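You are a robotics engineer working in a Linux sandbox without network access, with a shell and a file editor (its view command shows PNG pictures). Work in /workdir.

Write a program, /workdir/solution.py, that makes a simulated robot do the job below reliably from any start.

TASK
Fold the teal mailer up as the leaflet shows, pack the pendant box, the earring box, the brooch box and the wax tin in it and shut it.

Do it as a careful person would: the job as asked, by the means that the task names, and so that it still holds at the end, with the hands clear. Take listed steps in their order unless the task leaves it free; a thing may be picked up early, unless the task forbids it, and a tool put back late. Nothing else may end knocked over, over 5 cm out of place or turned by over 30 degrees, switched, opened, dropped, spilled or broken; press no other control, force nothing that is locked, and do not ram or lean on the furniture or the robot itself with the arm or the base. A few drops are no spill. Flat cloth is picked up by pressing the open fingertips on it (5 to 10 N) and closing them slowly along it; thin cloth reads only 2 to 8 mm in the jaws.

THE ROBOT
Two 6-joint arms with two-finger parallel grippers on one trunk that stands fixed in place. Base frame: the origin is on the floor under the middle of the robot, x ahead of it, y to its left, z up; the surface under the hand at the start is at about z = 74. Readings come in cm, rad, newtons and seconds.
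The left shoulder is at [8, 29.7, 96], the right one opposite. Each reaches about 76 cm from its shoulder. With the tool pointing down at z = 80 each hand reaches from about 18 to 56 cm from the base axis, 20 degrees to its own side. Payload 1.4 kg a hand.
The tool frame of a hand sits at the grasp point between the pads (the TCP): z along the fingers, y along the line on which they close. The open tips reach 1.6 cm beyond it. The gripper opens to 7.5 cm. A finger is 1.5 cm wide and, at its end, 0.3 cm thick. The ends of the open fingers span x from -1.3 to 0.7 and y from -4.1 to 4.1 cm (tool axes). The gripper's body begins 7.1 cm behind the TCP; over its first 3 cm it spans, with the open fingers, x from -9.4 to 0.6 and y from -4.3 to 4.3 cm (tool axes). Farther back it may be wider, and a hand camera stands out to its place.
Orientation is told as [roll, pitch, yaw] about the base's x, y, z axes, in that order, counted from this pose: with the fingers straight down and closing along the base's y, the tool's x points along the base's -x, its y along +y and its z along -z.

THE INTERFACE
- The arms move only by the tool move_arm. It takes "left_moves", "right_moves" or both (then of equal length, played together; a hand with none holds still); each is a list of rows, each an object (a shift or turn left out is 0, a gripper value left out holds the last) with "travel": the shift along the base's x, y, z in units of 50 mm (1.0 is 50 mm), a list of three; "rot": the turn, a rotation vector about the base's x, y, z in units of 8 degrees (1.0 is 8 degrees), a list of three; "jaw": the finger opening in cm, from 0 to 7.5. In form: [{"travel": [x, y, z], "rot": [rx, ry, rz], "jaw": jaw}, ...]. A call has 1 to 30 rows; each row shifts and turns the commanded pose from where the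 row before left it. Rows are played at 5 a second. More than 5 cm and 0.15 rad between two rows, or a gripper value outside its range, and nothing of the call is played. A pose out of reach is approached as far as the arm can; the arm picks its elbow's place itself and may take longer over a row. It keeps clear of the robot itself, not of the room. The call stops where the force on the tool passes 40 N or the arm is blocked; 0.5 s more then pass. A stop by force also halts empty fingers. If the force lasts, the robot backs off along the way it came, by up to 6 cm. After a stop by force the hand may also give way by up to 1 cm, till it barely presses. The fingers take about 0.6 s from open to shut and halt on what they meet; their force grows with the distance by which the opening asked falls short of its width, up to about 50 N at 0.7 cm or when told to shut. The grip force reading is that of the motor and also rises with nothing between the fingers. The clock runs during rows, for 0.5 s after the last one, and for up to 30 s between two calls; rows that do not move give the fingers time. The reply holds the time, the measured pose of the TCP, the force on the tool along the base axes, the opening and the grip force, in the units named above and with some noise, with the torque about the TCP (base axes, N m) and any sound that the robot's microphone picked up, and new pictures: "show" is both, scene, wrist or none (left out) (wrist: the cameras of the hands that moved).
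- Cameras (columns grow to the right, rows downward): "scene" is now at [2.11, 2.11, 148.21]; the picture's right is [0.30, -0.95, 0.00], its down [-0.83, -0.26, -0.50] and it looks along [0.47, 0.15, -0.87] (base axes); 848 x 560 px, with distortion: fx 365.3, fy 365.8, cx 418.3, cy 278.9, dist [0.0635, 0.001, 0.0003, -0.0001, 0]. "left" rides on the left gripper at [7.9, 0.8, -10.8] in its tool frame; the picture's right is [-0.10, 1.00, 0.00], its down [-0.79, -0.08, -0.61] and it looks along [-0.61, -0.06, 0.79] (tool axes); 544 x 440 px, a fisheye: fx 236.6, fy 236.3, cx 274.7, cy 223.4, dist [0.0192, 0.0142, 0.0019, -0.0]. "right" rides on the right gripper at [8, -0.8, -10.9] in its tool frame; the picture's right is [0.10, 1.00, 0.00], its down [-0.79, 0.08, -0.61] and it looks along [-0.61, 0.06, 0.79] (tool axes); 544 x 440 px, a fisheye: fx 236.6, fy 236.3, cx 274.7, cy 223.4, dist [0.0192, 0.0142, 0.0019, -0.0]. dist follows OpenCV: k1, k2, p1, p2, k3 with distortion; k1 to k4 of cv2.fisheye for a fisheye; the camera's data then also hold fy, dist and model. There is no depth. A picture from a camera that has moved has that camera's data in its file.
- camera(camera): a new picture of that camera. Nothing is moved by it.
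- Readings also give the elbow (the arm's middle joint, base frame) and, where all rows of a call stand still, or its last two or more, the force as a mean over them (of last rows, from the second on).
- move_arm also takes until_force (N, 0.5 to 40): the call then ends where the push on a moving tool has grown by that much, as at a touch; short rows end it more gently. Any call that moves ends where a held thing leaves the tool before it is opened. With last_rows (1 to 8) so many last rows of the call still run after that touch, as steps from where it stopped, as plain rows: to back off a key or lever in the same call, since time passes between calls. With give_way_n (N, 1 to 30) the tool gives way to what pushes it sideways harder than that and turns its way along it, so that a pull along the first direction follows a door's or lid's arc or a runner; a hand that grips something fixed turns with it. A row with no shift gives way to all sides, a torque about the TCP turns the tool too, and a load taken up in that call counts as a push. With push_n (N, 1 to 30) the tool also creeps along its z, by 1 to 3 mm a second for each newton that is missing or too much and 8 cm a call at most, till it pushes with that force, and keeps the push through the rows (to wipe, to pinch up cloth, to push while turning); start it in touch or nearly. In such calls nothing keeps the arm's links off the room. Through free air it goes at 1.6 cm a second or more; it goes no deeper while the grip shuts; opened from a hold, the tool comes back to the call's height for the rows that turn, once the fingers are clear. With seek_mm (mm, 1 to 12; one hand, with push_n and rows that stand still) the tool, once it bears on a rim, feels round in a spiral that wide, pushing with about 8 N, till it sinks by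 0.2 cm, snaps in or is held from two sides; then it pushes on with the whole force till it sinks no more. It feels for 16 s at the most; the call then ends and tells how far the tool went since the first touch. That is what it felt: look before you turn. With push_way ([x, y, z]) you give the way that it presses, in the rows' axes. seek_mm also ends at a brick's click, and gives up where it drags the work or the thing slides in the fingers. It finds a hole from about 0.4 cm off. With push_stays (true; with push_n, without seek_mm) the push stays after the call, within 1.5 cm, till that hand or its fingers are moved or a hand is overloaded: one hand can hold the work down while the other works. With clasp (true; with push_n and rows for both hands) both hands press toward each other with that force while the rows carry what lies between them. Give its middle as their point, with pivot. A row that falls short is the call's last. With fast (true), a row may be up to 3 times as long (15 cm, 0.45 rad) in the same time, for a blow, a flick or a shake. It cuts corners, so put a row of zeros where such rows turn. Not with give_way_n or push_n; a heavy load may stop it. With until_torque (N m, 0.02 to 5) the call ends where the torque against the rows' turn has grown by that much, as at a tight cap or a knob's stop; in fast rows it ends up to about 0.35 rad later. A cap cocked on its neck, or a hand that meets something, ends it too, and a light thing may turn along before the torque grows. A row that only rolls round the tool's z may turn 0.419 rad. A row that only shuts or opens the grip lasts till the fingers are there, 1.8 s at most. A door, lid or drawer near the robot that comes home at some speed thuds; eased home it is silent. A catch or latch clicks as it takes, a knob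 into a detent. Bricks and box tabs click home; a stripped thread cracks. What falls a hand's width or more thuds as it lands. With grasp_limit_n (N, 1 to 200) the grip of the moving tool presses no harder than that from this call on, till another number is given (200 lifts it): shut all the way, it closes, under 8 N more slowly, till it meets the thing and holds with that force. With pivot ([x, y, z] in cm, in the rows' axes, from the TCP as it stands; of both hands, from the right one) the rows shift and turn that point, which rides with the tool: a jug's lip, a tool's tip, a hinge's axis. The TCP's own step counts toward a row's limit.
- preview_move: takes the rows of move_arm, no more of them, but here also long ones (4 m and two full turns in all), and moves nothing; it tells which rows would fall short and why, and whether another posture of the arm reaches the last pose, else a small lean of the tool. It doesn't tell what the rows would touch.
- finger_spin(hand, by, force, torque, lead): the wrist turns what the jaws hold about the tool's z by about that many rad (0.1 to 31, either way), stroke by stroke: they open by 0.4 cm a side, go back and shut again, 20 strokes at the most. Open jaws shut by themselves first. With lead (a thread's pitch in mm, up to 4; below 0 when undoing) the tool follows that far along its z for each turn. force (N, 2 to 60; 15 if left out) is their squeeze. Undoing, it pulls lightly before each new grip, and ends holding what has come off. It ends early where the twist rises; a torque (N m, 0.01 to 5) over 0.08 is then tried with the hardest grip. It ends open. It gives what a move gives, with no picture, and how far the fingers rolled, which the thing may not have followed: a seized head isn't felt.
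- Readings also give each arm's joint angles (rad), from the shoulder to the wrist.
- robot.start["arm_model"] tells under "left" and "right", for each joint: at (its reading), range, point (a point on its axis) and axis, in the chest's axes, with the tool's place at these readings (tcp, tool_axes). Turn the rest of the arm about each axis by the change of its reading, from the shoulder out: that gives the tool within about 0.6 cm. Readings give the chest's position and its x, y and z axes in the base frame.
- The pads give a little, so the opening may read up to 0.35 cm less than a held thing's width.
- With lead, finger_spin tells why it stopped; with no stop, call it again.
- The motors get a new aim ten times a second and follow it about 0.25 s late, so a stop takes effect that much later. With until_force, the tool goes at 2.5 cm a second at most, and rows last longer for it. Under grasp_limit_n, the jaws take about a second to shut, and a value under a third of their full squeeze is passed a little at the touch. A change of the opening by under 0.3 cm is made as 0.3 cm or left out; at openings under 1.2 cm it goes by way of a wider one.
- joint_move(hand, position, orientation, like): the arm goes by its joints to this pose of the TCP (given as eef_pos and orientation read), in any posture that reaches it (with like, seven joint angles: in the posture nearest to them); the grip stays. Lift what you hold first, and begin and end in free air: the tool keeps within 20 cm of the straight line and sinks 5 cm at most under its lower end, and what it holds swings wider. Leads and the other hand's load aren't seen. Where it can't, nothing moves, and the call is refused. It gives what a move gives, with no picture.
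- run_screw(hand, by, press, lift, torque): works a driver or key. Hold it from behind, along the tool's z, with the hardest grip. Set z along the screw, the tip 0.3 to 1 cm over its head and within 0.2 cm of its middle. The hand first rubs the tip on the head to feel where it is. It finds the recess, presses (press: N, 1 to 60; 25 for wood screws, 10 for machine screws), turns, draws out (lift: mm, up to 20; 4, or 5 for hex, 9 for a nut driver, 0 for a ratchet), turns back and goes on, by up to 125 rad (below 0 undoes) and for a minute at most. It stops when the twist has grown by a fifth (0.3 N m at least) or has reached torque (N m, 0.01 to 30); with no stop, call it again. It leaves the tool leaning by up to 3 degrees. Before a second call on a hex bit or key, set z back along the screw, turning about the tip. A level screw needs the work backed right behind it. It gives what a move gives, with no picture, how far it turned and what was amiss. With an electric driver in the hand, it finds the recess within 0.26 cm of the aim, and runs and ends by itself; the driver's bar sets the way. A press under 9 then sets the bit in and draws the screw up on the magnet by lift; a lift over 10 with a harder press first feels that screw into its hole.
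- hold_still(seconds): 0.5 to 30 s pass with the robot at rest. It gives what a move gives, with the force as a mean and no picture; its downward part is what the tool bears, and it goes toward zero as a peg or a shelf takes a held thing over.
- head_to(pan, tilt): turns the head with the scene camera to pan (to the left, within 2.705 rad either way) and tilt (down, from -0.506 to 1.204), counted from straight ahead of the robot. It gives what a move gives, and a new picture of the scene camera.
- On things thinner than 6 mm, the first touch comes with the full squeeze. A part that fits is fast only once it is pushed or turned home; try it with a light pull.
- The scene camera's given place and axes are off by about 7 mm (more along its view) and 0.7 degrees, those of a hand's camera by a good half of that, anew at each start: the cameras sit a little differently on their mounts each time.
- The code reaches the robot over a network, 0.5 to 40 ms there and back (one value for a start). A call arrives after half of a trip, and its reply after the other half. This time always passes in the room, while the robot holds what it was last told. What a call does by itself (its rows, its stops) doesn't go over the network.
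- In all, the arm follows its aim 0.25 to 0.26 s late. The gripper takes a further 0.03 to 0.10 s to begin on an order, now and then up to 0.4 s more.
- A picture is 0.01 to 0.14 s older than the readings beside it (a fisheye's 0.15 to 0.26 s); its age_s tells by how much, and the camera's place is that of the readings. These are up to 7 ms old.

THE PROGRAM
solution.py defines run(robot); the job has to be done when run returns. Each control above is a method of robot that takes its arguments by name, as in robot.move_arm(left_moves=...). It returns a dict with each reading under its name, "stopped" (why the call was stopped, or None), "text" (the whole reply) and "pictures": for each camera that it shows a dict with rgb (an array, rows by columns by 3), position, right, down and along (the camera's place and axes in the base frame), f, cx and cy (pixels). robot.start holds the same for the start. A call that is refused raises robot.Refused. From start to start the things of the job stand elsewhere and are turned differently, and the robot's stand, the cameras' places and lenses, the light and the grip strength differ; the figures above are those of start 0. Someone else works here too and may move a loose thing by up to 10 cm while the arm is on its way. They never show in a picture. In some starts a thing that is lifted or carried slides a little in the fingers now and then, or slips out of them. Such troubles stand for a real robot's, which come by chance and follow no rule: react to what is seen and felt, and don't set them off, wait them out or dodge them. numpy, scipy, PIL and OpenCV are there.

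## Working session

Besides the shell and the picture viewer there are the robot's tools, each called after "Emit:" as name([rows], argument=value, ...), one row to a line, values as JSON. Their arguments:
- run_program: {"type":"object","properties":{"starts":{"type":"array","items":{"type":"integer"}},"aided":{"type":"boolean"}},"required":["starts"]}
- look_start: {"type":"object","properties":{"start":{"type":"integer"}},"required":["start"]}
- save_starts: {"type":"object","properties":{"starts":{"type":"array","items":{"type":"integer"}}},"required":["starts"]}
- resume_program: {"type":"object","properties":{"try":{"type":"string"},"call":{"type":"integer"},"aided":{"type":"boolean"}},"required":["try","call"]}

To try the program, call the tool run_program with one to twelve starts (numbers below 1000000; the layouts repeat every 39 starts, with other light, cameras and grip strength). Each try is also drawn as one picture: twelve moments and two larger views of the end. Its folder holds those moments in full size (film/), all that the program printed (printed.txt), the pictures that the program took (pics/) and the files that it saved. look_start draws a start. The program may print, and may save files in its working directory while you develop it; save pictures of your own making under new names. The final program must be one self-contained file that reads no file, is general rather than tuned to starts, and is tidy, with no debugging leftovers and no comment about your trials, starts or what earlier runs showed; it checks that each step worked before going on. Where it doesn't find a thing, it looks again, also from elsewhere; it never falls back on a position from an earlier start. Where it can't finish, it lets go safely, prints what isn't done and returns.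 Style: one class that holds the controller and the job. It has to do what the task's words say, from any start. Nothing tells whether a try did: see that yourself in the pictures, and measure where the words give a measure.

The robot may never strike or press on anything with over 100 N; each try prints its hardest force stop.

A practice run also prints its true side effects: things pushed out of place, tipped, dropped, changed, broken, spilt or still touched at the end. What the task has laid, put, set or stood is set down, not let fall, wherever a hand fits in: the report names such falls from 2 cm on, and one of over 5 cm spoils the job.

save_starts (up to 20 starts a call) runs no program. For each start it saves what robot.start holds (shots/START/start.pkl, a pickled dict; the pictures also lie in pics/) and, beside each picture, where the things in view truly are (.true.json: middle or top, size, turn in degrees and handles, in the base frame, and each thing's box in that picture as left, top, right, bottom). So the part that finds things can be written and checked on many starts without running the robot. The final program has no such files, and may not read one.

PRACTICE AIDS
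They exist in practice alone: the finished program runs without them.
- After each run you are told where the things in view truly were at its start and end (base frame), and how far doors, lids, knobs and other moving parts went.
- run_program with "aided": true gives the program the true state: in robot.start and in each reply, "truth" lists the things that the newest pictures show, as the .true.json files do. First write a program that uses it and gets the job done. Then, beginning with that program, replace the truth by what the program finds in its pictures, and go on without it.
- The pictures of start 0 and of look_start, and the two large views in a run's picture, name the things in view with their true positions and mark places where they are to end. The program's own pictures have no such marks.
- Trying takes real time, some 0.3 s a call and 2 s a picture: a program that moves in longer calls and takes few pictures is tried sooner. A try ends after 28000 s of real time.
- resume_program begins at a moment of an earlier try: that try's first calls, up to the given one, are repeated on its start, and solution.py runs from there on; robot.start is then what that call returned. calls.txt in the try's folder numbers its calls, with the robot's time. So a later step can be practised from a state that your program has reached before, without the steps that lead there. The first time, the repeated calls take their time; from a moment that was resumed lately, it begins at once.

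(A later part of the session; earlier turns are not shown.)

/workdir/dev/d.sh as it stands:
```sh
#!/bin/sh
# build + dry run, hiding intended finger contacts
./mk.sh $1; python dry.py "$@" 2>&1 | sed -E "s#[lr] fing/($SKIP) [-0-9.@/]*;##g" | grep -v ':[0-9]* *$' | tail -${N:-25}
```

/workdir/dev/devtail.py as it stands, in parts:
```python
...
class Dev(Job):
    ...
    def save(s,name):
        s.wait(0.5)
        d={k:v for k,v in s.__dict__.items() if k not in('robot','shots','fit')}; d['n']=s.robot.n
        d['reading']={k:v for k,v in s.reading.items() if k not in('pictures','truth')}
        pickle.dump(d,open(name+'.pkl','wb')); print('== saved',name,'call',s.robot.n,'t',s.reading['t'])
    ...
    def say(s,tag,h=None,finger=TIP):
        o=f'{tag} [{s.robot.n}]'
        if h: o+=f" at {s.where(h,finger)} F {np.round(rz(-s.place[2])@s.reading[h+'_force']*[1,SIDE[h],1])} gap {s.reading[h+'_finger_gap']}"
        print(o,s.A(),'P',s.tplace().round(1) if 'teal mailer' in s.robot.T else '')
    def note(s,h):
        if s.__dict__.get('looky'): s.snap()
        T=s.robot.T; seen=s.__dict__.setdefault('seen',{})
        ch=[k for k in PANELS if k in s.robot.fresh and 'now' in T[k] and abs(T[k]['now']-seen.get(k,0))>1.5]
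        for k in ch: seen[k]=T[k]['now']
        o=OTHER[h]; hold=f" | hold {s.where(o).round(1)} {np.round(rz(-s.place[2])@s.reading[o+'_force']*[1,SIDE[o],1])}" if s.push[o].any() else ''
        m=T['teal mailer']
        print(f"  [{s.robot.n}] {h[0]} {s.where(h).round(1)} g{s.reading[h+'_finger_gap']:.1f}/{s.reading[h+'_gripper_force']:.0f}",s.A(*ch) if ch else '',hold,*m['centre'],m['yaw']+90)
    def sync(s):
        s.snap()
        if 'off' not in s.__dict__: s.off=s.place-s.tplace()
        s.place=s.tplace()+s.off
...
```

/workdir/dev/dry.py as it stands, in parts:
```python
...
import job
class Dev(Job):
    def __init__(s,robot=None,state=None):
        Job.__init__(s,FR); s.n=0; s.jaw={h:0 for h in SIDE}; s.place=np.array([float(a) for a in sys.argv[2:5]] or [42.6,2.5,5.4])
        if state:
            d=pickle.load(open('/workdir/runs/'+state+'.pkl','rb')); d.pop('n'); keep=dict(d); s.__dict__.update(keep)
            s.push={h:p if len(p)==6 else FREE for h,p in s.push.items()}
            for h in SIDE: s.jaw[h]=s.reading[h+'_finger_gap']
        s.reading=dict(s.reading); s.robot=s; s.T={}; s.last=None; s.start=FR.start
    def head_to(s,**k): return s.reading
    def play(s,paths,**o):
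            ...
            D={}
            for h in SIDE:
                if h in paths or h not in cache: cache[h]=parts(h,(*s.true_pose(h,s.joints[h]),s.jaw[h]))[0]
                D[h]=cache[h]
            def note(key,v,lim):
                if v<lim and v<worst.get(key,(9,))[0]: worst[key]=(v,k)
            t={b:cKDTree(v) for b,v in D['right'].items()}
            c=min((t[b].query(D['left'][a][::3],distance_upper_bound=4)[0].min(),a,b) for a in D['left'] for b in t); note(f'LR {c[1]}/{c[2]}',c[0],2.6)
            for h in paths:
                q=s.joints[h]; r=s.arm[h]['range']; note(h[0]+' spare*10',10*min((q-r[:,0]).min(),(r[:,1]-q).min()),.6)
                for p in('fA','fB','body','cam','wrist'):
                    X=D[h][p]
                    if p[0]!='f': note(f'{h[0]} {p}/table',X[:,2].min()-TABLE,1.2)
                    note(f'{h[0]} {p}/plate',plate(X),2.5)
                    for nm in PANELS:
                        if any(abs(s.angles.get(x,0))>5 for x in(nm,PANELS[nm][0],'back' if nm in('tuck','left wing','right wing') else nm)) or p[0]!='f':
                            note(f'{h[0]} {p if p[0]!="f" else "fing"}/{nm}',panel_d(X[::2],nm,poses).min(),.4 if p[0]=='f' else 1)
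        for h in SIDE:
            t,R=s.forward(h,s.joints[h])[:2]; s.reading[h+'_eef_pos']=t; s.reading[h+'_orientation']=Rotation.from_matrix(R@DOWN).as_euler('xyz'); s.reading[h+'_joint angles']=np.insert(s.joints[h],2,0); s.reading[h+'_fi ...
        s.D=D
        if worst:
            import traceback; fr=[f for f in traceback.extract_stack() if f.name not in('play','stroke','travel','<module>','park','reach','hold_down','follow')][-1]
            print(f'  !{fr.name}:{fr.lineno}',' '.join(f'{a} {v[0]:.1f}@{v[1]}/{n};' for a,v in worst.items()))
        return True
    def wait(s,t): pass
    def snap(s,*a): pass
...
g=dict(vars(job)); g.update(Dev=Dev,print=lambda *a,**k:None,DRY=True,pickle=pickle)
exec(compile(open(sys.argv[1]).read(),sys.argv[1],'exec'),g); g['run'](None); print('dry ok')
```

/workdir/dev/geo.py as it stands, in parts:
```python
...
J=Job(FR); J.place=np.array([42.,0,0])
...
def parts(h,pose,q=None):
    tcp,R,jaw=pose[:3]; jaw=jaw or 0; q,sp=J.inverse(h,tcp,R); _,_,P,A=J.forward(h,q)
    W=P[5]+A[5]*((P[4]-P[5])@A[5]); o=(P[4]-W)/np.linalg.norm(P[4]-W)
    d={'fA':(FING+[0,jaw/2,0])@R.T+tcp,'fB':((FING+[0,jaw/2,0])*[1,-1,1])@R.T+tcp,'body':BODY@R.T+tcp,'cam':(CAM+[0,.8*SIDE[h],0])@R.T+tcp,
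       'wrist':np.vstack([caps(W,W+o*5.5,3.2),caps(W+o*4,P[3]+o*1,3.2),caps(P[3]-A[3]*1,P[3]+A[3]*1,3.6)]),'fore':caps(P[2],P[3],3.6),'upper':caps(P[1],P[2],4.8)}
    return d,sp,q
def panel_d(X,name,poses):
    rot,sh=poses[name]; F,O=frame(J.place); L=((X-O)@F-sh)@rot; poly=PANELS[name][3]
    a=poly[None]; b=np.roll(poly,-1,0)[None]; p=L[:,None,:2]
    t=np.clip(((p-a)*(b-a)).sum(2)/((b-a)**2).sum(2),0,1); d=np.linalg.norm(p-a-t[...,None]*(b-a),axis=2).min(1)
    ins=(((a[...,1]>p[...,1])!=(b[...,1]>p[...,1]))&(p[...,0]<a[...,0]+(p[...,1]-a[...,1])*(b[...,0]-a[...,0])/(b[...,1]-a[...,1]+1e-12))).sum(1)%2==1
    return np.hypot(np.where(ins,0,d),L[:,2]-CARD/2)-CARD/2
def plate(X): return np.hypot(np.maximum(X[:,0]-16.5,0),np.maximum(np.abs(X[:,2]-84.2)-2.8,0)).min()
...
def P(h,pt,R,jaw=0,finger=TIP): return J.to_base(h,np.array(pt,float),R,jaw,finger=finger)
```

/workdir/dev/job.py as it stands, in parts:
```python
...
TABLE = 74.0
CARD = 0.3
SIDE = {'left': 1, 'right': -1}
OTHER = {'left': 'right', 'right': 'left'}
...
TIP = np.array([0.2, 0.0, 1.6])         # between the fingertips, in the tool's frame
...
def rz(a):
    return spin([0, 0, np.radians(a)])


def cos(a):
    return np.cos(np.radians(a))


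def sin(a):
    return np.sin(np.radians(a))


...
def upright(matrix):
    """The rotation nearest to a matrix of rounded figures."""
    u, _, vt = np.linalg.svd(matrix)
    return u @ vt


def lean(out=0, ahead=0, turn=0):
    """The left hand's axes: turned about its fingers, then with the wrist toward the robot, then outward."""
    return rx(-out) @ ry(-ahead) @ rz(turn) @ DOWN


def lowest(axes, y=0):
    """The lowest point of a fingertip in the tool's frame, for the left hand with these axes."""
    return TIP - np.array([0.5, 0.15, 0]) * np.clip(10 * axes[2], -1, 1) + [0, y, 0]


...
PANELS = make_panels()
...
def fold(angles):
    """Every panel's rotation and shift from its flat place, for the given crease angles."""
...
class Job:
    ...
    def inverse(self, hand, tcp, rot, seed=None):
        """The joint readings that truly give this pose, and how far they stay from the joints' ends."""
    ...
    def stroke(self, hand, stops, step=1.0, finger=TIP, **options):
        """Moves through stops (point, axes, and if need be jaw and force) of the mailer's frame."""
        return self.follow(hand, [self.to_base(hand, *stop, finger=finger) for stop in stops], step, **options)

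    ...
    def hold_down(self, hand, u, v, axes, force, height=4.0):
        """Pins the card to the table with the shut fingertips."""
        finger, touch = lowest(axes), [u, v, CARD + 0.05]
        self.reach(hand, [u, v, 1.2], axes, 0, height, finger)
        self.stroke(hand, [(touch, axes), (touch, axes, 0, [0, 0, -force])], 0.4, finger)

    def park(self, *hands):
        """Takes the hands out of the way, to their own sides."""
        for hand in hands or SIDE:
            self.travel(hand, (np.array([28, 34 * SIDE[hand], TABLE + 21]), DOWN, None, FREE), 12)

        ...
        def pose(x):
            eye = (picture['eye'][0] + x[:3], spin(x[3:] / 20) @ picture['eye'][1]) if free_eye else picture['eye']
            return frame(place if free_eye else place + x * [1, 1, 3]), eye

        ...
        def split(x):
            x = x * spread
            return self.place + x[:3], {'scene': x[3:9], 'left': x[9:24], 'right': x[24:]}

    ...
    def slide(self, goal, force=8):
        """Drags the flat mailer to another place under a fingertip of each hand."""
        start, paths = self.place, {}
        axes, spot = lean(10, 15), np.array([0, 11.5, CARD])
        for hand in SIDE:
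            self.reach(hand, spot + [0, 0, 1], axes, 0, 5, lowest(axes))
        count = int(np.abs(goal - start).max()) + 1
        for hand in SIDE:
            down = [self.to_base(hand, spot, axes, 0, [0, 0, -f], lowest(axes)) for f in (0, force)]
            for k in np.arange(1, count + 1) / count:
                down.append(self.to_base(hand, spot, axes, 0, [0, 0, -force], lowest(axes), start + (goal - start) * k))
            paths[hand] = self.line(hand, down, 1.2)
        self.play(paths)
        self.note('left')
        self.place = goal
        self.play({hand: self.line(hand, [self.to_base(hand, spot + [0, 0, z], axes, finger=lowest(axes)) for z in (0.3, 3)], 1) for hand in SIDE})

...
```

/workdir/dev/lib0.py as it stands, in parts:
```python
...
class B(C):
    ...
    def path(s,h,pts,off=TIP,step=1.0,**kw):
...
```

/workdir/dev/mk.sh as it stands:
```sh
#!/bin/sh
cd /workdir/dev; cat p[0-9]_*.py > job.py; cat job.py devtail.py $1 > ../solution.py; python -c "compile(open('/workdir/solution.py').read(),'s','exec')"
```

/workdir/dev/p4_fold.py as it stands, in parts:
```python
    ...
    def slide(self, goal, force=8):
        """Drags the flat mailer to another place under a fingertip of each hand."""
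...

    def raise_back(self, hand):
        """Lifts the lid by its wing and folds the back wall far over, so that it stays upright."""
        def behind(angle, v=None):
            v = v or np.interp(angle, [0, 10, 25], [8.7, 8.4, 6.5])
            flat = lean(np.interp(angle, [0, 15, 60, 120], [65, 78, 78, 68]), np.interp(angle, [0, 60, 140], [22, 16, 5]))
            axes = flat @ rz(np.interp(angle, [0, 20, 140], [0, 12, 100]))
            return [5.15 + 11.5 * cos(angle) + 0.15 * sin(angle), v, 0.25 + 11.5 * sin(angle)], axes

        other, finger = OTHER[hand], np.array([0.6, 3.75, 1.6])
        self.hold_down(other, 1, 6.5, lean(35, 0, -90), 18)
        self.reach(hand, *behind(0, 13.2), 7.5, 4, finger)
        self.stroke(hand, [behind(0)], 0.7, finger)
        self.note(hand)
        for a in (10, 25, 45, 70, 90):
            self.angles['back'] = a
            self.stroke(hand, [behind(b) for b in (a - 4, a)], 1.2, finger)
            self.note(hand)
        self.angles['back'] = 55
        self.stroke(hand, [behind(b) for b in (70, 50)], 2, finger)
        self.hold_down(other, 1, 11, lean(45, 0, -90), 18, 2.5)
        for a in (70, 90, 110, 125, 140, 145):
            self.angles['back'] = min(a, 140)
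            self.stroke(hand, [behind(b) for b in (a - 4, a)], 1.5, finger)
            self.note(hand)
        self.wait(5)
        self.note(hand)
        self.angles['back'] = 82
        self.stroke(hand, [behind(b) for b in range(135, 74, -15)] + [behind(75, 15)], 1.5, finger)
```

```bash
cd /workdir/dev; python - <<'E'
s=open('p4_fold.py').read()
i=s.index('    def raise_back')
s=s[:i]+'''    def sweep(self, hand, crease, behind, angles, finger=TIP, step=1.2):
        """Pushes a panel round its crease; behind gives the hand's stop for each angle."""
        self.stroke(hand, [behind(angle) for angle in angles], step, finger)
        self.angles[crease] = min(angles[-1], 140)

    def raise_back(self, hand):
        """Lifts the lid by its wing and folds the back wall far over, so that it stays upright."""
        def behind(angle, v=None):
            v = v or np.interp(angle, [0, 10, 25], [8.7, 8.4, 6.5])
            flat = lean(np.interp(angle, [0, 15, 60, 120], [65, 78, 78, 68]), np.interp(angle, [0, 60, 140], [22, 16, 5]))
            axes = flat @ rz(np.interp(angle, [0, 20, 140], [0, 12, 100]))
            return [5.15 + 11.5 * cos(angle) + 0.15 * sin(angle), v, 0.25 + 11.5 * sin(angle)], axes

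        other, finger = OTHER[hand], np.array([0.6, 3.75, 1.6])
        self.hold_down(other, 0, 6.5, lean(35, 0, -90), 18)
        self.reach(hand, *behind(0, 13.2), 7.5, 4, finger)
        self.sweep(hand, 'back', behind, [0, 5, 10, 17, 25, 40, 55, 70, 80], finger)
        self.sweep(hand, 'back', behind, [65, 50, 38], finger, 2)
        self.hold_down(other, -2, 11, lean(40, 10), 18, 3)
        self.sweep(hand, 'back', behind, [50, 65, 80, 95, 110, 125, 140, 148], finger)
        self.wait(5)
        self.sweep(hand, 'back', behind, [135, 120, 105, 90, 76], finger, 1.5)
        self.stroke(hand, [behind(76, 15)], 2, finger)
        self.angles['back'] = 82

    def raise_front(self, hand):
        """Gets under the front wall's edge and folds the wall far over, so that it stays upright."""
        axes = lean(0, 45, -90)

        def behind(angle):
            reach = np.interp(angle, [0, 40, 90], [4.6, 4.3, 4.0])
            return [-5.15 - reach * cos(angle) - 0.25 * sin(angle), 3, 0.15 + reach * sin(angle) - 0.15 * cos(angle)], axes

        self.hold_down(OTHER[hand], 1.2, 6.5, lean(35, 0, -90), 18)
        self.reach(hand, [-12, 3, 1], axes, 0, 4)
        self.stroke(hand, [([-11.5, 3, 0.2], axes), ([-10.2, 3, 0.2], axes)], 0.7)
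        self.sweep(hand, 'front', behind, [7, 20, 35, 50, 65, 80, 95, 110, 125, 140, 148], step=0.8)
        self.wait(5)
        self.sweep(hand, 'front', behind, [130, 110, 90, 70], step=1.2)
        self.angles['front'] = 82

    def fold_ear(self, hand, wall):
        """Folds an ear far in, so that it stays inside the side wall."""
        sign = 1 if wall == 'back' else -1
        axes = lean(58, 20 if wall == 'back' else 0, -90)
        rot, shift = fold(self.angles)[wall]

        def behind(angle, reach=3.3):
            flat = [sign * 7.7, 8.5 + reach * cos(angle) + 0.3 * sin(angle), 0.15 + reach * sin(angle) - 0.3 * cos(angle)]
            return rot @ flat + shift, axes

        self.reach(hand, *behind(-15, 7), 0, 8)
        self.sweep(hand, f'{hand} {wall} ear', behind, [-20, 0, 20, 40, 60, 80, 100, 120, 140, 150], step=0.8)
        self.wait(5)
        self.sweep(hand, f'{hand} {wall} ear', behind, [125, 100, 75])
        self.stroke(hand, [behind(75, 3.3)[:1] + (axes,), (behind(75)[0] + [0, 5, 1], axes)], 2)
        self.angles[f'{hand} {wall} ear'] = 82
'''
open('p4_fold.py','w').write(s)
s=open('devtail.py').read()
s+='''    def sweep(s,h,crease,behind,angles,finger=TIP,step=1.2):
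        n=s.__dict__.get('chunk',3)
        for i in range(0,len(angles),n):
            Job.sweep(s,h,crease,behind,angles[i:i+n],finger,step)
            if angles[-1]>angles[0]: s.note(h)
'''
open('devtail.py','w').write(s)
s=open('dry.py').read()
s=s.replace("            for h in paths:\n                q=s.joints[h]","            for h in SIDE:\n                q=s.joints[h]")
s=s.replace("    def wait(s,t): pass","""    def sweep(s,h,crease,behind,angles,finger=TIP,step=1.2):
        for a in angles:
            s.quiet=True; Job.sweep(s,h,crease,behind,[a],finger,step); s.quiet=False
            s.angles[crease]=max(0,min(a,140)); s.play({h:[(s.joints[h],None,s.push[h])]})
    def wait(s,t): pass""")
s=s.replace("        if worst:\n","        if s.__dict__.get('quiet'): worst={k:v for k,v in worst.items() if k.split('/')[-1] not in PANELS}\n        if worst:\n")
s=s.replace("'hold_down','follow')][-1]","'hold_down','follow','sweep')][-1]")
s=s.replace("print(f'  !{fr.name}:{fr.lineno}',","print(f'  !{fr.name}:{fr.lineno}',")
open('dry.py','w').write(s)
E
cat > e7.py <<'E'
def run(robot):
    j=Dev(robot,'031_start33/prised'); L,R='left','right'; j.sync(); j.looky=True
    j.angles.update({'front':14,'left inner':13,'right inner':13,'left wing':15})
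    j.raise_back(L); j.park(); j.sync(); j.say('back')
    j.slide(np.array([42.,0,0])); j.park(); j.sync(); j.save('back')
    j.raise_front(L); j.park(); j.sync(); j.say('front'); j.save('front')
    for h in SIDE:
        j.hold_down(OTHER[h],0,6.5,lean(35,0,-90),18,8)
        j.fold_ear(h,'front'); j.fold_ear(h,'back'); j.park(); j.sync(); j.say('ears')
    j.save('ears')
E
SKIP="left wing|lid" N=70 ./d.sh e7.py
```

```text
  !fold_ear:655 l fing/left back ear 0.1@0/1; l cam/table 0.5@0/1; l cam/left inner 0.3@0/1;
  !fold_ear:655 l cam/table 0.4@0/1;
  !fold_ear:655 l fing/left back ear -0.1@0/1; l body/left wing 1.0@0/1; l cam/table 0.4@0/1; l cam/left inner 0.0@0/1;
  !fold_ear:657 l cam/table 0.5@0/2;
  !fold_ear:657 l fing/left back ear 0.0@0/1; l cam/table 0.6@0/1; l cam/left inner 0.9@0/1;
  !fold_ear:657 l cam/table 0.6@0/2;
  !fold_ear:657 l fing/left back ear -0.0@0/1; l cam/table 0.6@0/1;
  !fold_ear:657 l cam/table 0.6@1/2;
  !fold_ear:657 l fing/left back ear -0.1@0/1; l cam/table 0.6@0/1;
  !fold_ear:658 l fing/left back ear -0.1@0/4; l cam/table 0.6@0/4;
  !run:8 l fing/left back ear 0.2@17/18; l fing/left front ear 0.2@17/18; l body/left wing 1.0@17/18;
  !run:8 l fing/left back ear -0.1@2/6; l fing/left front ear -0.1@2/6; l body/left wing 0.9@2/6;
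  !fold_ear:654 l fing/left back ear -0.1@0/18; l fing/left front ear -0.1@0/18; l body/left wing 0.9@0/18; r cam/table 0.3@17/18;
  !fold_ear:655 r cam/table 0.4@0/5;
  !fold_ear:655 l fing/left back ear -0.1@0/1; l fing/left front ear -0.1@0/1; l body/left wing 0.9@0/1; r fing/right front ear 0.3@0/1; r cam/table 0.4@0/1;
  !fold_ear:655 r cam/table 0.5@0/2;
  !fold_ear:655 l fing/left back ear -0.1@0/1; l fing/left front ear -0.1@0/1; l body/left wing 0.9@0/1; r fing/right front ear -0.1@0/1; r cam/table 0.6@0/1;
  !fold_ear:655 r cam/table 0.7@0/2;
  !fold_ear:655 l fing/left back ear -0.1@0/1; l fing/left front ear -0.1@0/1; l body/left wing 0.9@0/1; r fing/right front ear -0.1@0/1; r cam/table 0.8@0/1;
  !fold_ear:655 r cam/table 0.8@0/2;
  !fold_ear:655 l fing/left back ear -0.1@0/1; l fing/left front ear -0.1@0/1; l body/left wing 0.9@0/1; r fing/right front ear -0.1@0/1; r cam/table 0.9@0/1;
  !fold_ear:655 r cam/table 1.0@0/2;
  !fold_ear:655 l fing/left back ear -0.1@0/1; l fing/left front ear -0.1@0/1; l body/left wing 0.9@0/1; r fing/right front ear -0.1@0/1; r cam/table 1.0@0/1;
  !fold_ear:655 r cam/table 1.0@0/2;
  !fold_ear:655 l fing/left back ear -0.1@0/1; l fing/left front ear -0.1@0/1; l body/left wing 0.9@0/1; r fing/right front ear -0.1@0/1; r cam/table 1.1@0/1;
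  !fold_ear:655 r cam/table 1.1@0/2;
  !fold_ear:655 l fing/left back ear -0.1@0/1; l fing/left front ear -0.1@0/1; l body/left wing 0.9@0/1; r fing/right front ear -0.0@0/1; r cam/table 1.1@0/1;
  !fold_ear:655 r cam/table 1.1@1/2;
  !fold_ear:655 l fing/left back ear -0.1@0/1; l fing/left front ear -0.1@0/1; l body/left wing 0.9@0/1; r fing/right front ear -0.1@0/1; r cam/table 1.1@0/1;
  !fold_ear:655 r cam/table 1.0@1/2;
  !fold_ear:655 l fing/left back ear -0.1@0/1; l fing/left front ear -0.1@0/1; l body/left wing 0.9@0/1; r fing/right front ear -0.1@0/1; r cam/table 1.0@0/1; r cam/right inner 0.4@0/1;
  !fold_ear:655 r cam/table 0.9@0/1;
  !fold_ear:655 l fing/left back ear -0.1@0/1; l fing/left front ear -0.1@0/1; l body/left wing 0.9@0/1; r fing/right front ear -0.1@0/1; r cam/table 0.9@0/1; r cam/right inner 0.0@0/1;
  !fold_ear:657 r cam/table 1.0@0/2;
  !fold_ear:657 l fing/left back ear -0.1@0/1; l fing/left front ear -0.1@0/1; l body/left wing 0.9@0/1; r fing/right front ear -0.1@0/1; r cam/table 1.0@0/1; r cam/right inner 1.0@0/1;
  !fold_ear:657 r cam/table 1.1@0/2;
  !fold_ear:657 l fing/left back ear -0.1@0/1; l fing/left front ear -0.1@0/1; l body/left wing 0.9@0/1; r fing/right front ear -0.0@0/1; r cam/table 1.1@0/1;
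  !fold_ear:657 r cam/table 1.1@1/2;
  !fold_ear:657 l fing/left back ear -0.1@0/1; l fing/left front ear -0.1@0/1; l body/left wing 0.9@0/1; r fing/right front ear -0.1@0/1; r cam/table 1.1@0/1;
  !fold_ear:658 l fing/left back ear -0.1@0/4; l fing/left front ear -0.1@0/4; l body/left wing 0.9@0/4; r fing/right front ear -0.1@0/4; r cam/table 1.1@0/4;
  !fold_ear:654 l fing/left back ear -0.1@0/8; l fing/left front ear -0.1@0/8; l body/left wing 0.9@0/8; r cam/table -0.1@7/8;
  !fold_ear:655 r cam/table -0.1@0/5;
  !fold_ear:655 l fing/left back ear -0.1@0/1; l fing/left front ear -0.1@0/1; l body/left wing 0.9@0/1; r fing/right back ear -0.1@0/1; r cam/table -0.0@0/1;
  !fold_ear:655 r cam/table 0.1@0/2;
  !fold_ear:655 l fing/left back ear -0.1@0/1; l fing/left front ear -0.1@0/1; l body/left wing 0.9@0/1; r fing/right back ear -0.1@0/1; r cam/table 0.1@0/1;
  !fold_ear:655 r cam/table 0.2@0/2;
  !fold_ear:655 l fing/left back ear -0.1@0/1; l fing/left front ear -0.1@0/1; l body/left wing 0.9@0/1; r fing/right back ear -0.1@0/1; r cam/table 0.3@0/1;
  !fold_ear:655 r cam/table 0.4@0/2;
  !fold_ear:655 l fing/left back ear -0.1@0/1; l fing/left front ear -0.1@0/1; l body/left wing 0.9@0/1; r fing/right back ear -0.1@0/1; r cam/table 0.4@0/1;
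  !fold_ear:655 r cam/table 0.5@0/2;
  !fold_ear:655 l fing/left back ear -0.1@0/1; l fing/left front ear -0.1@0/1; l body/left wing 0.9@0/1; r fing/right back ear -0.1@0/1; r cam/table 0.5@0/1;
  !fold_ear:655 r cam/table 0.6@0/2;
  !fold_ear:655 l fing/left back ear -0.1@0/1; l fing/left front ear -0.1@0/1; l body/left wing 0.9@0/1; r fing/right back ear -0.1@0/1; r cam/table 0.6@0/1;
  !fold_ear:655 r cam/table 0.6@0/2;
  !fold_ear:655 l fing/left back ear -0.1@0/1; l fing/left front ear -0.1@0/1; l body/left wing 0.9@0/1; r fing/right back ear -0.0@0/1; r cam/table 0.6@0/1;
  !fold_ear:655 r cam/table 0.6@1/2;
  !fold_ear:655 l fing/left back ear -0.1@0/1; l fing/left front ear -0.1@0/1; l body/left wing 0.9@0/1; r fing/right back ear 0.0@0/1; r cam/table 0.6@0/1; r cam/right inner 0.3@0/1;
  !fold_ear:655 r cam/table 0.5@1/2;
  !fold_ear:655 l fing/left back ear -0.1@0/1; l fing/left front ear -0.1@0/1; l body/left wing 0.9@0/1; r fing/right back ear 0.1@0/1; r cam/table 0.5@0/1; r cam/right inner -0.0@0/1;
  !fold_ear:655 r cam/table 0.4@0/1;
  !fold_ear:655 l fing/left back ear -0.1@0/1; l fing/left front ear -0.1@0/1; l body/left wing 0.9@0/1; r fing/right back ear -0.1@0/1; r cam/table 0.4@0/1; r cam/right inner 0.0@0/1;
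  !fold_ear:657 r cam/table 0.5@0/2;
  !fold_ear:657 l fing/left back ear -0.1@0/1; l fing/left front ear -0.1@0/1; l body/left wing 0.9@0/1; r fing/right back ear 0.0@0/1; r cam/table 0.6@0/1; r cam/right inner 0.1@0/1;
  !fold_ear:657 r cam/table 0.6@0/2;
  !fold_ear:657 l fing/left back ear -0.1@0/1; l fing/left front ear -0.1@0/1; l body/left wing 0.9@0/1; r fing/right back ear -0.0@0/1; r cam/table 0.6@0/1;
  !fold_ear:657 r cam/table 0.6@1/2;
  !fold_ear:657 l fing/left back ear -0.1@0/1; l fing/left front ear -0.1@0/1; l body/left wing 0.9@0/1; r fing/right back ear -0.1@0/1; r cam/table 0.6@0/1;
  !fold_ear:658 l fing/left back ear -0.1@0/4; l fing/left front ear -0.1@0/4; l body/left wing 0.9@0/4; r fing/right back ear -0.1@0/4; r cam/table 0.6@0/4;
  !run:9 l fing/left back ear -0.1@0/22; l fing/left front ear -0.1@0/22; l body/left wing 0.9@0/22;
dry ok
```

```bash
cd /workdir/dev; python - <<'E'
s=open('dry.py').read()
i=s.index("        if worst:\n"); k=s.index("        return True\n")
s=s[:i]+'''        import traceback; st=traceback.extract_stack(); top=[f for f in st if f.name=='run'][0]
        fr=[f for f in st if f.name not in('play','stroke','travel','<module>','reach','follow','sweep','run')]
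        key=f'{top.lineno}:'+'>'.join(f.name for f in fr[:2])
        if not LOG or LOG[-1][0]!=key: LOG.append((key,{}))
        ang=s.angles.get(s.__dict__.get('crease'),'')
        for a,v in worst.items():
            if v[0]<LOG[-1][1].get(a,(9,))[0]: LOG[-1][1][a]=(v[0],f'{fr[-1].lineno if fr else 0}/{ang:.0f}' if ang!='' else '')
'''+s[k:]
s=s.replace("class Dev(Job):","LOG=[]\nclass Dev(Job):")
s=s.replace("        for a in angles:\n","        s.crease=crease\n        for a in angles:\n")
s=s.replace("        if s.__dict__.get('quiet')","        worst={k:v for k,v in worst.items() if not k.endswith('fing/'+str(s.__dict__.get('crease')))}\n        if s.__dict__.get('quiet')")
s=s.replace("g['run'](None); print('dry ok')","""
try: g['run'](None); end='dry ok'
except Trouble as e: end=f'TROUBLE {e}'
for k,w in LOG:
    if w: print(k,' '.join(f'{a} {v[0]:.1f}@{v[1]};' for a,v in w.items()))
print(end)""").replace("'exec'),g); \n","'exec'),g)\n")
open('dry.py','w').write(s)
s=open('geo.py').read()
s+='''
def clear(h,pose,angles,skip=(),other=None,sub=3):
    "smallest clearance and its name"
    q,sp=J.inverse(h,pose[0],pose[1])
    if sp<0.06: return (-9,'reach')
    d=parts(h,pose)[0]; poses=fold(angles); out=[]
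    F=np.vstack([d['fA'][::sub],d['fB'][::sub]]); B=np.vstack([d[k][::sub] for k in('body','cam','wrist')])
    out.append((B[:,2].min()-TABLE-.5,'table')); out.append((plate(B)-1.5,'plate'))
    for n in PANELS:
        out.append((panel_d(B,n,poses).min()-.5,'B/'+n))
        if n not in skip and n!='floor': out.append((panel_d(F,n,poses).min(),'F/'+n))
    if other is not None: out.append((other.query(np.vstack([F,B,d['fore'][::3]]),distance_upper_bound=9)[0].min()-1.5,'LR'))
    c=min(out); return round(float(c[0]),1),c[1]
def tree(h,pose): return cKDTree(np.vstack(list(parts(h,pose)[0].values())))
'''
open('geo.py','w').write(s)
E
cat > /tmp/s2.py <<'E'
import sys; sys.path.insert(0,'/workdir/dev')
from geo import *
J.place=np.array([42.,0,0])
R=lean(35,0,-90); T=tree('right',P('right',[0,6.5,.35],R,0,lowest(R)))
for wall,sign in(('back',1),('front',-1)):
  res=[]
  for out in(35,42,50,60,68):
    for ah in(-10,0,12,25):
      for t in(-110,-90,-65,0,25,50):
        R=lean(out,ah,t); c=(9,'')
        for a in(140,-5,30,70,110):
          A={'back':82,'front':82,'left inner':13,'left wing':15,f'left {wall} ear':a}
          if wall=='back': A['left front ear']=82
          rot,sh=fold(A)[wall]; r=3.3
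          pt=rot@[sign*7.7,8.5+r*cos(a)+.4*sin(a),.15+r*sin(a)-.4*cos(a)]+sh
          c=min(c,clear('left',P('left',pt,R),A,(f'left {wall} ear',),T)+(a,))
          if c[0]<0.3: break
        res.append((c,out,ah,t))
  print(wall)
  for r in sorted(res)[::-1][:8]: print(*r)
E
time python /tmp/s2.py
```

```text
back
(0.9, 'F/left wing', -5) 42 25 -110
(0.9, 'F/left front ear', 110) 50 25 -110
(0.9, 'B/left wing', 140) 42 25 50
(0.8, 'B/left wing', 140) 50 25 25
(0.4, 'F/left wing', 140) 60 25 0
(0.4, 'B/left wing', -5) 35 25 -110
(0.4, 'B/left inner', 70) 68 12 0
(0.3, 'B/left wing', 140) 35 25 50
front
(1.5, 'F/front', 140) 42 0 -90
(1.5, 'F/front', 140) 35 0 -90
(1.4, 'B/left wing', 110) 42 -10 -110
(1.4, 'B/left wing', 110) 35 -10 -110
(1.3, 'F/left wing', 140) 60 12 0
(1.3, 'B/left wing', 110) 42 -10 -90
(1.3, 'B/left inner', 140) 50 0 -90
(1.2, 'F/front', 140) 50 0 -110
real	0m13.956s
user	0m13.573s
sys	0m0.527s
```

```bash
cd /workdir/dev; python - <<'E'
s=open('p4_fold.py').read()
s=s.replace("axes = lean(58, 20 if wall == 'back' else 0, -90)","axes = lean(46, 25, -105) if wall == 'back' else lean(42, 0, -90)")
s=s.replace("flat = [sign * 7.7,","flat = [sign * 7.4,")
s=s.replace("""        self.reach(hand, *behind(-15, 7), 0, 8)
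        self.sweep(hand, f'{hand} {wall} ear', behind, [-20, 0,""","""        self.reach(hand, *behind(-18, 7), 0, 7)
        self.sweep(hand, f'{hand} {wall} ear', behind, [-30, 0,""")
s=s.replace("[behind(75, 3.3)[:1] + (axes,), (behind(75)[0] + [0, 5, 1], axes)]","[(behind(75)[0] + [0, 5, 1], axes)]")
open('p4_fold.py','w').write(s)
E
sed -i "s/j.fold_ear(h,'front'); j.fold_ear(h,'back'); j.park()/j.fold_ear(h,'back')\n        j.fold_ear(h,'front'); j.park()/" e7.py
cat > d.sh <<'E'
#!/bin/sh
# build + dry run, hiding intended finger contacts
./mk.sh $1; python dry.py "$@" 2>&1 | sed -E "s#[lr] fing/($SKIP) [-0-9.@/]*;##g" | grep -v '^[0-9]*:[a-z_>]* *$' | tail -${N:-25}
E
SKIP="xx" ./d.sh e7.py
```

```text
4:raise_back l fing/left wing -0.1@619/0; l fing/lid -0.1@620/50;
4:raise_back>hold_down l fing/lid -0.1@366/38; l fing/left wing -0.1@366/38;
4:raise_back l fing/lid -0.1@622/50; l fing/left wing -0.1@622/140;
5:slide l fing/left wing -0.1@598/82; l body/left wing -0.1@598/82; r fing/right wing -0.1@598/82; r body/right wing -0.1@598/82; l body/lid 0.4@598/82; l fing/left back ear -0.1@598/82;
5:park l fing/left wing -0.1@372/82; r fing/right wing -0.1@372/82; r body/right wing 0.8@372/82;
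6:raise_front>hold_down r body/right wing 0.6@367/82; r body/lid 1.0@367/82;
6:raise_front r body/lid 1.0@637/82; r body/right wing 0.6@637/82; l body/plate 0.0@637/82; l wrist/plate 0.0@637/82; l fing/front 0.1@638/82; LR body/body 1.9@639/140;
6:park r body/lid 1.0@372/82; r body/right wing 0.6@372/82;
9:fold_ear l fing/left wing -0.1@655/0; l body/left wing 0.8@655/0;
8:hold_down l fing/left back ear -0.1@367/82; l body/left wing 0.9@367/82;
9:fold_ear l fing/left back ear -0.1@654/82; l body/left wing 0.9@654/82; l fing/left front ear -0.1@655/0; r fing/right wing 0.2@655/0;
10:fold_ear l fing/left back ear -0.1@654/82; l fing/left front ear -0.1@654/82; l body/left wing 0.9@654/82;
10:park l fing/left back ear -0.1@372/82; l fing/left front ear -0.1@372/82; l body/left wing 0.9@372/82;
dry ok
```

```bash
cd /workdir/dev; cat > /tmp/s3.py <<'E'
import sys; sys.path.insert(0,'/workdir/dev')
from geo import *
res=[]
for x0 in(40,43):
 J.place=np.array([x0,0,0.])
 for hu,hv,ho in((.3,5,35),(.3,6.5,35),(.3,5,43)):
  R=lean(ho,0,-90); hp=P('right',[hu,hv,.35],R,0,lowest(R)); T=tree('right',hp)
  print(x0,hu,hv,ho,clear('right',hp,{'back':82,'front':140,'right inner':13}))
  for v in(2,4):
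   for jaw in(0,2,4):
    for out in(0,20):
     for ah in(30,38,45):
        R=lean(out,ah,-90); c=(9,''); f=np.array([.2,jaw/2*np.sign(-R[0,1]),1.6])
        for a in(140,-1,90):
          A={'back':82,'front':max(a,14),'left inner':13,'left wing':15}
          pt=[-11.3,v,.2] if a<0 else [-5.15-4*cos(a)-.25*sin(a),v,.15+4*sin(a)-.15*cos(a)]
          c=min(c,clear('left',P('left',pt,R,jaw,f),A,('front',),T)+(a,))
        if c[0]>.5: res.append((c,x0,hv,ho,'v',v,'jaw',jaw,out,ah,'ramp',90-ah+(14 if jaw==0 else 0)))
for r in sorted(res,key=lambda r:(r[-1],r[2]+r[5]))[:30]: print(*r)
E
time python /tmp/s3.py
```

```text
40 0.3 5 35 (-0.0, 'F/front')
40 0.3 6.5 35 (0.0, 'F/front')
40 0.3 5 43 (-0.0, 'F/front')
43 0.3 5 35 (-0.0, 'F/front')
43 0.3 6.5 35 (0.0, 'F/front')
43 0.3 5 43 (-0.0, 'F/front')
real	0m25.576s
user	0m25.316s
sys	0m0.345s
```

```bash
cd /workdir/dev; sed -i 's/((.3,5,35),(.3,6.5,35),(.3,5,43))/((1.2,5,35),(1.2,6.5,35))/; s/if c\[0\]>.5: //; s/key=lambda r:(r\[-1\],r\[2\]+r\[5\]))\[:30\]/key=lambda r:-r[0][0])[:22]/; s/for x0 in(40,43)/for x0 in(43,)/' /tmp/s3.py; python /tmp/s3.py
```

```text
43 1.2 5 35 (0.1, 'B/right wing')
43 1.2 6.5 35 (0.1, 'B/right wing')
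(-0.0, 'LR', 140) 43 5 35 v 4 jaw 0 20 38 ramp 66
(0.0, 'plate', -1) 43 6.5 35 v 4 jaw 0 20 38 ramp 66
(-0.2, 'LR', 140) 43 6.5 35 v 2 jaw 0 20 38 ramp 66
(-0.2, 'LR', 140) 43 6.5 35 v 4 jaw 0 20 30 ramp 74
(-0.2, 'plate', -1) 43 6.5 35 v 4 jaw 4 20 45 ramp 45
(-0.4, 'LR', 140) 43 5 35 v 2 jaw 0 0 38 ramp 66
(-0.4, 'LR', 140) 43 5 35 v 2 jaw 0 20 38 ramp 66
(-0.4, 'LR', 140) 43 5 35 v 4 jaw 0 0 38 ramp 66
(-0.4, 'LR', 140) 43 6.5 35 v 2 jaw 0 0 38 ramp 66
(-0.4, 'LR', 140) 43 6.5 35 v 4 jaw 0 0 38 ramp 66
(-0.5, 'LR', 140) 43 6.5 35 v 4 jaw 2 20 38 ramp 52
(-0.5, 'LR', 140) 43 6.5 35 v 4 jaw 4 20 30 ramp 60
(-0.5, 'LR', 140) 43 6.5 35 v 4 jaw 4 20 38 ramp 52
(-0.6, 'LR', 140) 43 5 35 v 4 jaw 0 20 30 ramp 74
(-0.8, 'LR', 140) 43 6.5 35 v 4 jaw 2 20 30 ramp 60
(-0.9, 'LR', 140) 43 5 35 v 4 jaw 4 20 45 ramp 45
(-0.9, 'LR', 140) 43 6.5 35 v 2 jaw 0 20 30 ramp 74
(-1.0, 'plate', -1) 43 5 35 v 2 jaw 2 0 45 ramp 45
(-1.0, 'plate', -1) 43 5 35 v 2 jaw 2 20 45 ramp 45
(-1.0, 'plate', -1) 43 5 35 v 4 jaw 2 0 45 ramp 45
(-1.0, 'plate', -1) 43 5 35 v 4 jaw 2 20 45 ramp 45
(-1.0, 'plate', -1) 43 6.5 35 v 2 jaw 2 0 45 ramp 45
```

```bash
cd /workdir/dev; python - <<'E'
s=open('p4_fold.py').read()
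i=s.index("        axes = lean(0, 45, -90)\n"); k=s.index("        self.sweep(hand, 'front', behind, [7,")
s=s[:i]+'''        def behind(angle):
            reach = np.interp(angle, [0, 40, 90], [4.6, 4.3, 4.0])
            return ([-5.15 - reach * cos(angle) - 0.25 * sin(angle), 3.5, 0.15 + reach * sin(angle) - 0.15 * cos(angle)],
                    lean(12, np.interp(angle, [20, 120], [29, 48]), -90))

        axes = behind(0)[1]
        self.hold_down(OTHER[hand], 1.2, 5.5, lean(35, 3, -90), 18)
        self.reach(hand, [-11.5, 3.5, 1.2], axes, 0, 4)
        self.stroke(hand, [([-11, 3.5, 0.2], axes), ([-10, 3.5, 0.2], axes)], 0.7)
'''+s[k:]
s=s.replace("axes, spot = lean(10, 15), np.array([0, 11.5, CARD])","axes, spot = lean(25, 5, -90), np.array([0, 11.5, CARD])")
s=s.replace("[7, 20, 35, 50, 65, 80, 95, 110, 125, 140, 148], step=0.8","[8, 20, 35, 50, 65, 80, 95, 110, 125, 140, 148], step=0.8")
s=s.replace("""        self.angles['front'] = 82
""","""        self.angles['front'] = 82
        self.stroke(hand, [(np.add(behind(70)[0], [-1, 0, 3]), behind(70)[1])], 2)
""")
s=s.replace("behind(-18, 7), 0, 7)","behind(-10, 7.5), 0, 7)").replace("[-30, 0, 20,","[-12, 0, 20,")
s=s.replace("""        self.angles[f'{hand} {wall} ear'] = 82
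""","").replace("""[125, 100, 75])
""","""[125, 100, 75])
        self.angles[f'{hand} {wall} ear'] = 82
""")
open('p4_fold.py','w').write(s)
E
sed -i "s/\[42.,0,0\]/[43.,0,0]/; s/0,6.5,lean(35,0,-90),18,8/0,5,lean(35,0,-90),18,8/" e7.py; SKIP="xx" ./d.sh e7.py; grep -n "" job.py | sed -n '655,665p' | cut -c1-120
```

```text
4:raise_back l fing/left wing -0.1@619/0; l fing/lid -0.1@620/50;
4:raise_back>hold_down l fing/lid -0.1@366/38; l fing/left wing -0.1@366/38;
4:raise_back l fing/lid -0.1@622/50; l fing/left wing -0.1@622/140;
5:slide l body/left wing -0.1@598/82; l body/lid -0.1@598/82; l body/tuck 0.4@598/82; r body/lid -0.1@598/82; r body/right wing -0.1@598/82; l fing/left wing 0.0@598/82; r body/tuck 0.8@598/82;
6:raise_front l fing/front -0.1@638/82; LR body/body 1.9@639/140;
8:hold_down r wrist/tuck 0.8@367/82;
9:fold_ear r wrist/tuck 0.8@655/82;
10:fold_ear r wrist/tuck 0.8@655/82;
10:park r wrist/tuck 0.8@372/82;
dry ok
655:        self.reach(hand, *behind(-10, 7.5), 0, 7)
656:        self.sweep(hand, f'{hand} {wall} ear', behind, [-12, 0, 20, 40, 60, 80, 100, 120, 140, 150], step=0.8)
657:        self.wait(5)
658:        self.sweep(hand, f'{hand} {wall} ear', behind, [125, 100, 75])
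659:        self.angles[f'{hand} {wall} ear'] = 82
660:        self.stroke(hand, [(behind(75)[0] + [0, 5, 1], axes)], 2)
```

```bash
cd /workdir/dev; sed -i 's/1.2, 5.5, lean(35, 3, -90)/1.2, 6.2, lean(35, 3, -90)/' p4_fold.py; sed -i 's/0,5,lean(35,0,-90),18,8/0,5,lean(35,4,-90),18,8/' e7.py; SKIP="left wing|lid" ./d.sh e7.py
```

```text
5:slide l body/left wing -0.1@598/82; l body/lid -0.1@598/82; l body/tuck 0.4@598/82; r body/lid -0.1@598/82; r body/right wing -0.1@598/82;  r body/tuck 0.8@598/82;
6:raise_front l fing/front -0.1@638/82; LR body/body 2.0@639/140;
dry ok
```

Emit:
resume_program(try="031_start33", call=88, aided=true)

```text
start 33: the program ran to its end; ended at 345 s after 114 calls; force stops 0; side effects: none; picture: runs/032_start33/film.png
truly, at the start (base frame, cm): teal mailer middle [42.1, 2.7, 74.1], turned -84.0 degrees; pendant box middle [45.8, 27.1, 74.9], turned -30.0 degrees; teal mailer inside top [42.5, 2.7, 74.3], turned -84.0 degrees; earring box middle [59.0, -16.9, 74.9], turned -66.0 degrees; brooch box middle [55.1, -24.2, 74.9], turned 57.0 degrees; wax tin middle [47.3, 19.7, 74.8], turned -55.0 degrees; teal mailer right front ear middle [35.5, -8.7, 74.1], turned to -0.0 degrees (shut 90.0, open 0.0); teal mailer right outer wall middle [43.2, -8.8, 74.1], turned to -0.0 degrees (shut 90.0, open 0.0); teal mailer front wall middle [34.4, 1.9, 74.1], turned to 0.0 degrees (shut 90.0, open 0.0); teal mailer right wall top middle [43.5, -11.7, 74.1], turned to -0.0 degrees (shut 90.0, open 0.0); teal mailer right inner wall middle [43.8, -14.6, 74.1], turned to -0.0 degrees (shut 90.0, open 0.0); teal mailer right back ear middle [50.8, -7.2, 74.1], turned to 0.0 degrees (shut 90.0, open 0.0); teal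 mailer left front ear middle [33.5, 12.6, 74.1], turned to -0.0 degrees (shut 90.0, open 0.0); teal mailer back wall middle [49.9, 3.4, 74.1], turned to -0.0 degrees (shut 90.0, open 0.0); teal mailer left outer wall middle [41.0, 14.1, 74.1], turned to -0.0 degrees (shut 90.0, open 0.0); teal mailer right lid wing middle [58.5, -5.4, 74.1], turned to 0.0 degrees (shut 90.0, open 0.0)
truly, at the end (base frame, cm): teal mailer middle [43.7, 0.9, 74.1], turned -100.0 degrees; pendant box middle [45.8, 27.1, 74.9], turned -30.0 degrees; teal mailer inside top [44.1, 0.8, 74.3], turned -100.0 degrees; earring box middle [59.0, -16.9, 74.9], turned -66.0 degrees; brooch box middle [55.1, -24.2, 74.9], turned 57.0 degrees; wax tin middle [54.0, 19.9, 74.8], turned -33.0 degrees; teal mailer right inner wall middle [40.7, -16.2, 74.8], turned to 12.2 degrees (shut 90.0, open 0.0); teal mailer left front ear middle [38.2, 12.7, 74.9], turned to -0.3 degrees (shut 90.0, open 0.0); teal mailer right wall top middle [41.2, -13.4, 74.2], turned to 0.7 degrees (shut 90.0, open 0.0); teal mailer left inner wall middle [46.7, 17.9, 74.9], turned to 13.4 degrees (shut 90.0, open 0.0); teal mailer right front ear middle [34.5, -8.4, 74.9], turned to -0.4 degrees (shut 90.0, open 0.0); teal mailer left wall top middle [46.2, 15.1, 74.2], turned to 0.8 degrees (shut 90.0, open 0.0); teal mailer right outer wall middle [41.7, -10.5, 74.2], turned to 0.4 degrees (shut 90.0, open 0.0); teal mailer right lid wing middle [50.3, -10.0, 84.0], turned to 0.1 degrees (shut 90.0, open 0.0); teal mailer left outer wall middle [45.7, 12.2, 74.2], turned to 0.6 degrees (shut 90.0, open 0.0); teal mailer right back ear middle [46.0, -8.9, 77.2], turned to 69.2 degrees (shut 90.0, open 0.0)
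truly, parts that move: teal mailer right front ear turns from 90 (shut) to 0 (open) degrees: -0 at the start, -2.4 to 0.8 on the way, -0.4 at the end; teal mailer right outer wall turns from 90 (shut) to 0 (open) degrees: -0 at the start, -0.3 to 2 on the way, 0.4 at the end; teal mailer front wall turns from 90 (shut) to 0 (open) degrees: 0 at the start, 0 to 65.9 on the way, 18.5 at the end; teal mailer right wall top turns from 90 (shut) to 0 (open) degrees: -0 at the start, -0 to 9.2 on the way, 0.7 at the end; teal mailer right inner wall turns from 90 (shut) to 0 (open) degrees: -0 at the start, -0 to 33.2 on the way, 12.2 at the end; teal mailer right back ear turns from 90 (shut) to 0 (open) degrees: 0 at the start, -2.5 to 120.1 on the way, 69.2 at the end; teal mailer left front ear turns from 90 (shut) to 0 (open) degrees: -0 at the start, -1.5 to -0 on the way, -0.3 at the end; teal mailer back wall turns from 90 (shut) to 0 (open) degrees: -0 at the start, -0.1 to 77.3 on the way, 72.6 at the end
9] l [-9.8  3.8  1.8] g0.0/13 front=29.8 back=74.9 lid=0.5  | hold [ 0.7  6.3 -0. ] [-2.  2. 24.] 39.3 0.5 74.1 1.0
  [131] l [-7.5  4.8  3.1] g0.0/13 front=46.9  | hold [1.  6.2 0. ] [-0.  2. 20.] 40.2 0.7 74.1 -4.0
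  [133] l [-4.   4.6  2.6] g0.0/14 front=63.9  | hold [1.5 6.2 0. ] [ 0.  1. 18.] 41.5 0.8 74.1 -11.0
  [135] l [-2.8  4.5  1.7] g0.0/13 front=65.9  | hold [1.7 6.2 0. ] [ 1. -0. 17.] 42.1 0.7 74.1 -15.0
front [142] RfrontE=0.7 RbackE=-1.2 Ltop=0.9 Rtop=1.0 Linner=13.4 Rinner=12.2 P [ 42.    0.7 -15.2]
== saved front call 143 t 239.3
  [148] l [ 5.7 13.5  2.4] g0.0/14 LbackE=9.4  | hold [-0.5  5.3  0. ] [-1.  2. 21.] 42.0 0.7 74.1 -15.0
  [150] l [ 2.8 10.2  2.9] g0.0/13 LbackE=73.9  | hold [-0.3  5.4  0. ] [-1.  2. 24.] 42.4 0.4 74.1 -18.0
  [152] l [3.1 6.4 2.7] g0.0/13 front=36.3 back=71.6 LbackE=124.6  | hold [-0.3  5.4  0. ] [-1.  3. 23.] 42.4 0.4 74.1 -18.0
  [154] l [3.5 6.  2.7] g0.0/13 LbackE=131.9  | hold [-0.3  5.4  0. ] [-1.  2. 23.] 42.4 0.4 74.1 -18.0
  [160] l [-4.6 12.   2.3] g0.0/13 front=34.7  | hold [-0.3  5.4 -0. ] [-1.  2. 22.] 42.4 0.5 74.1 -18.0
  [162] l [-2.4  9.7  2.7] g0.0/14 LbackE=76.7  | hold [-0.3  5.4 -0. ] [-1.  2. 23.] 42.4 0.5 74.1 -18.0
  [164] l [-3.2  6.3  2.5] g0.0/13   | hold [-0.3  5.4 -0. ] [-1.  2. 24.] 42.4 0.5 74.1 -18.0
  [166] l [-3.6  5.9  2.5] g0.0/14   | hold [-0.3  5.4 -0. ] [-0.  3. 23.] 42.4 0.5 74.1 -18.0
ears [172] LfrontE=-1.5 RfrontE=0.7 RbackE=-1.2 Ltop=0.8 Rtop=1.0 Linner=13.4 Rinner=12.2 P [ 42.4   0.5 -18.3]
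  [177] r [ 6.2 13.6  2.5] g0.0/44 RbackE=4.0  | hold [-0.6  4.9 -0. ] [-0.  1. 23.] 42.4 0.5 74.1 -18.0
  [179] r [ 4.8 13.1  2.9] g0.0/44 back=76.8 RbackE=19.8  | hold [-0.6  5.  -0.1] [ 0.  3. 24.] 42.5 0.6 74.1 -18.0
  [181] r [3.4 6.3 2.7] g0.0/45 back=73.4 RbackE=114.3  | hold [-0.4  5.4 -0.1] [-1.  3. 25.] 43.5 0.9 74.1 -11.0
  [183] r [3.6 6.  2.5] g0.0/45 RbackE=119.8  | hold [-0.4  5.4 -0.1] [-1.  4. 26.] 43.5 0.9 74.1 -11.0
  [189] r [-6.5 12.8  1.8] g0.0/45 front=30.6 RfrontE=-2.4  | hold [-0.4  5.4 -0.1] [ 0.  4. 25.] 43.5 0.9 74.1 -11.0
  [191] r [-6.7 12.7  1.2] g0.0/44 front=19.4  | hold [-0.4  5.4 -0.1] [-1.  3. 25.] 43.5 0.9 74.1 -11.0
  [193] r [-3.1  6.2  2.6] g0.0/44 RfrontE=-0.4 RbackE=69.3  | hold [-0.3  5.5 -0.1] [-1.  4. 26.] 43.8 1.0 74.1 -10.0
  [195] r [-3.5  5.9  2.6] g0.0/44   | hold [-0.3  5.5 -0.1] [-1.  4. 26.] 43.8 1.0 74.1 -10.0
ears [201] RbackE=69.2 Ltop=0.8 Rtop=0.7 Linner=13.4 Rinner=12.2 P [ 43.7   0.9 -10. ]
== saved ears call 202 t 344.7
```

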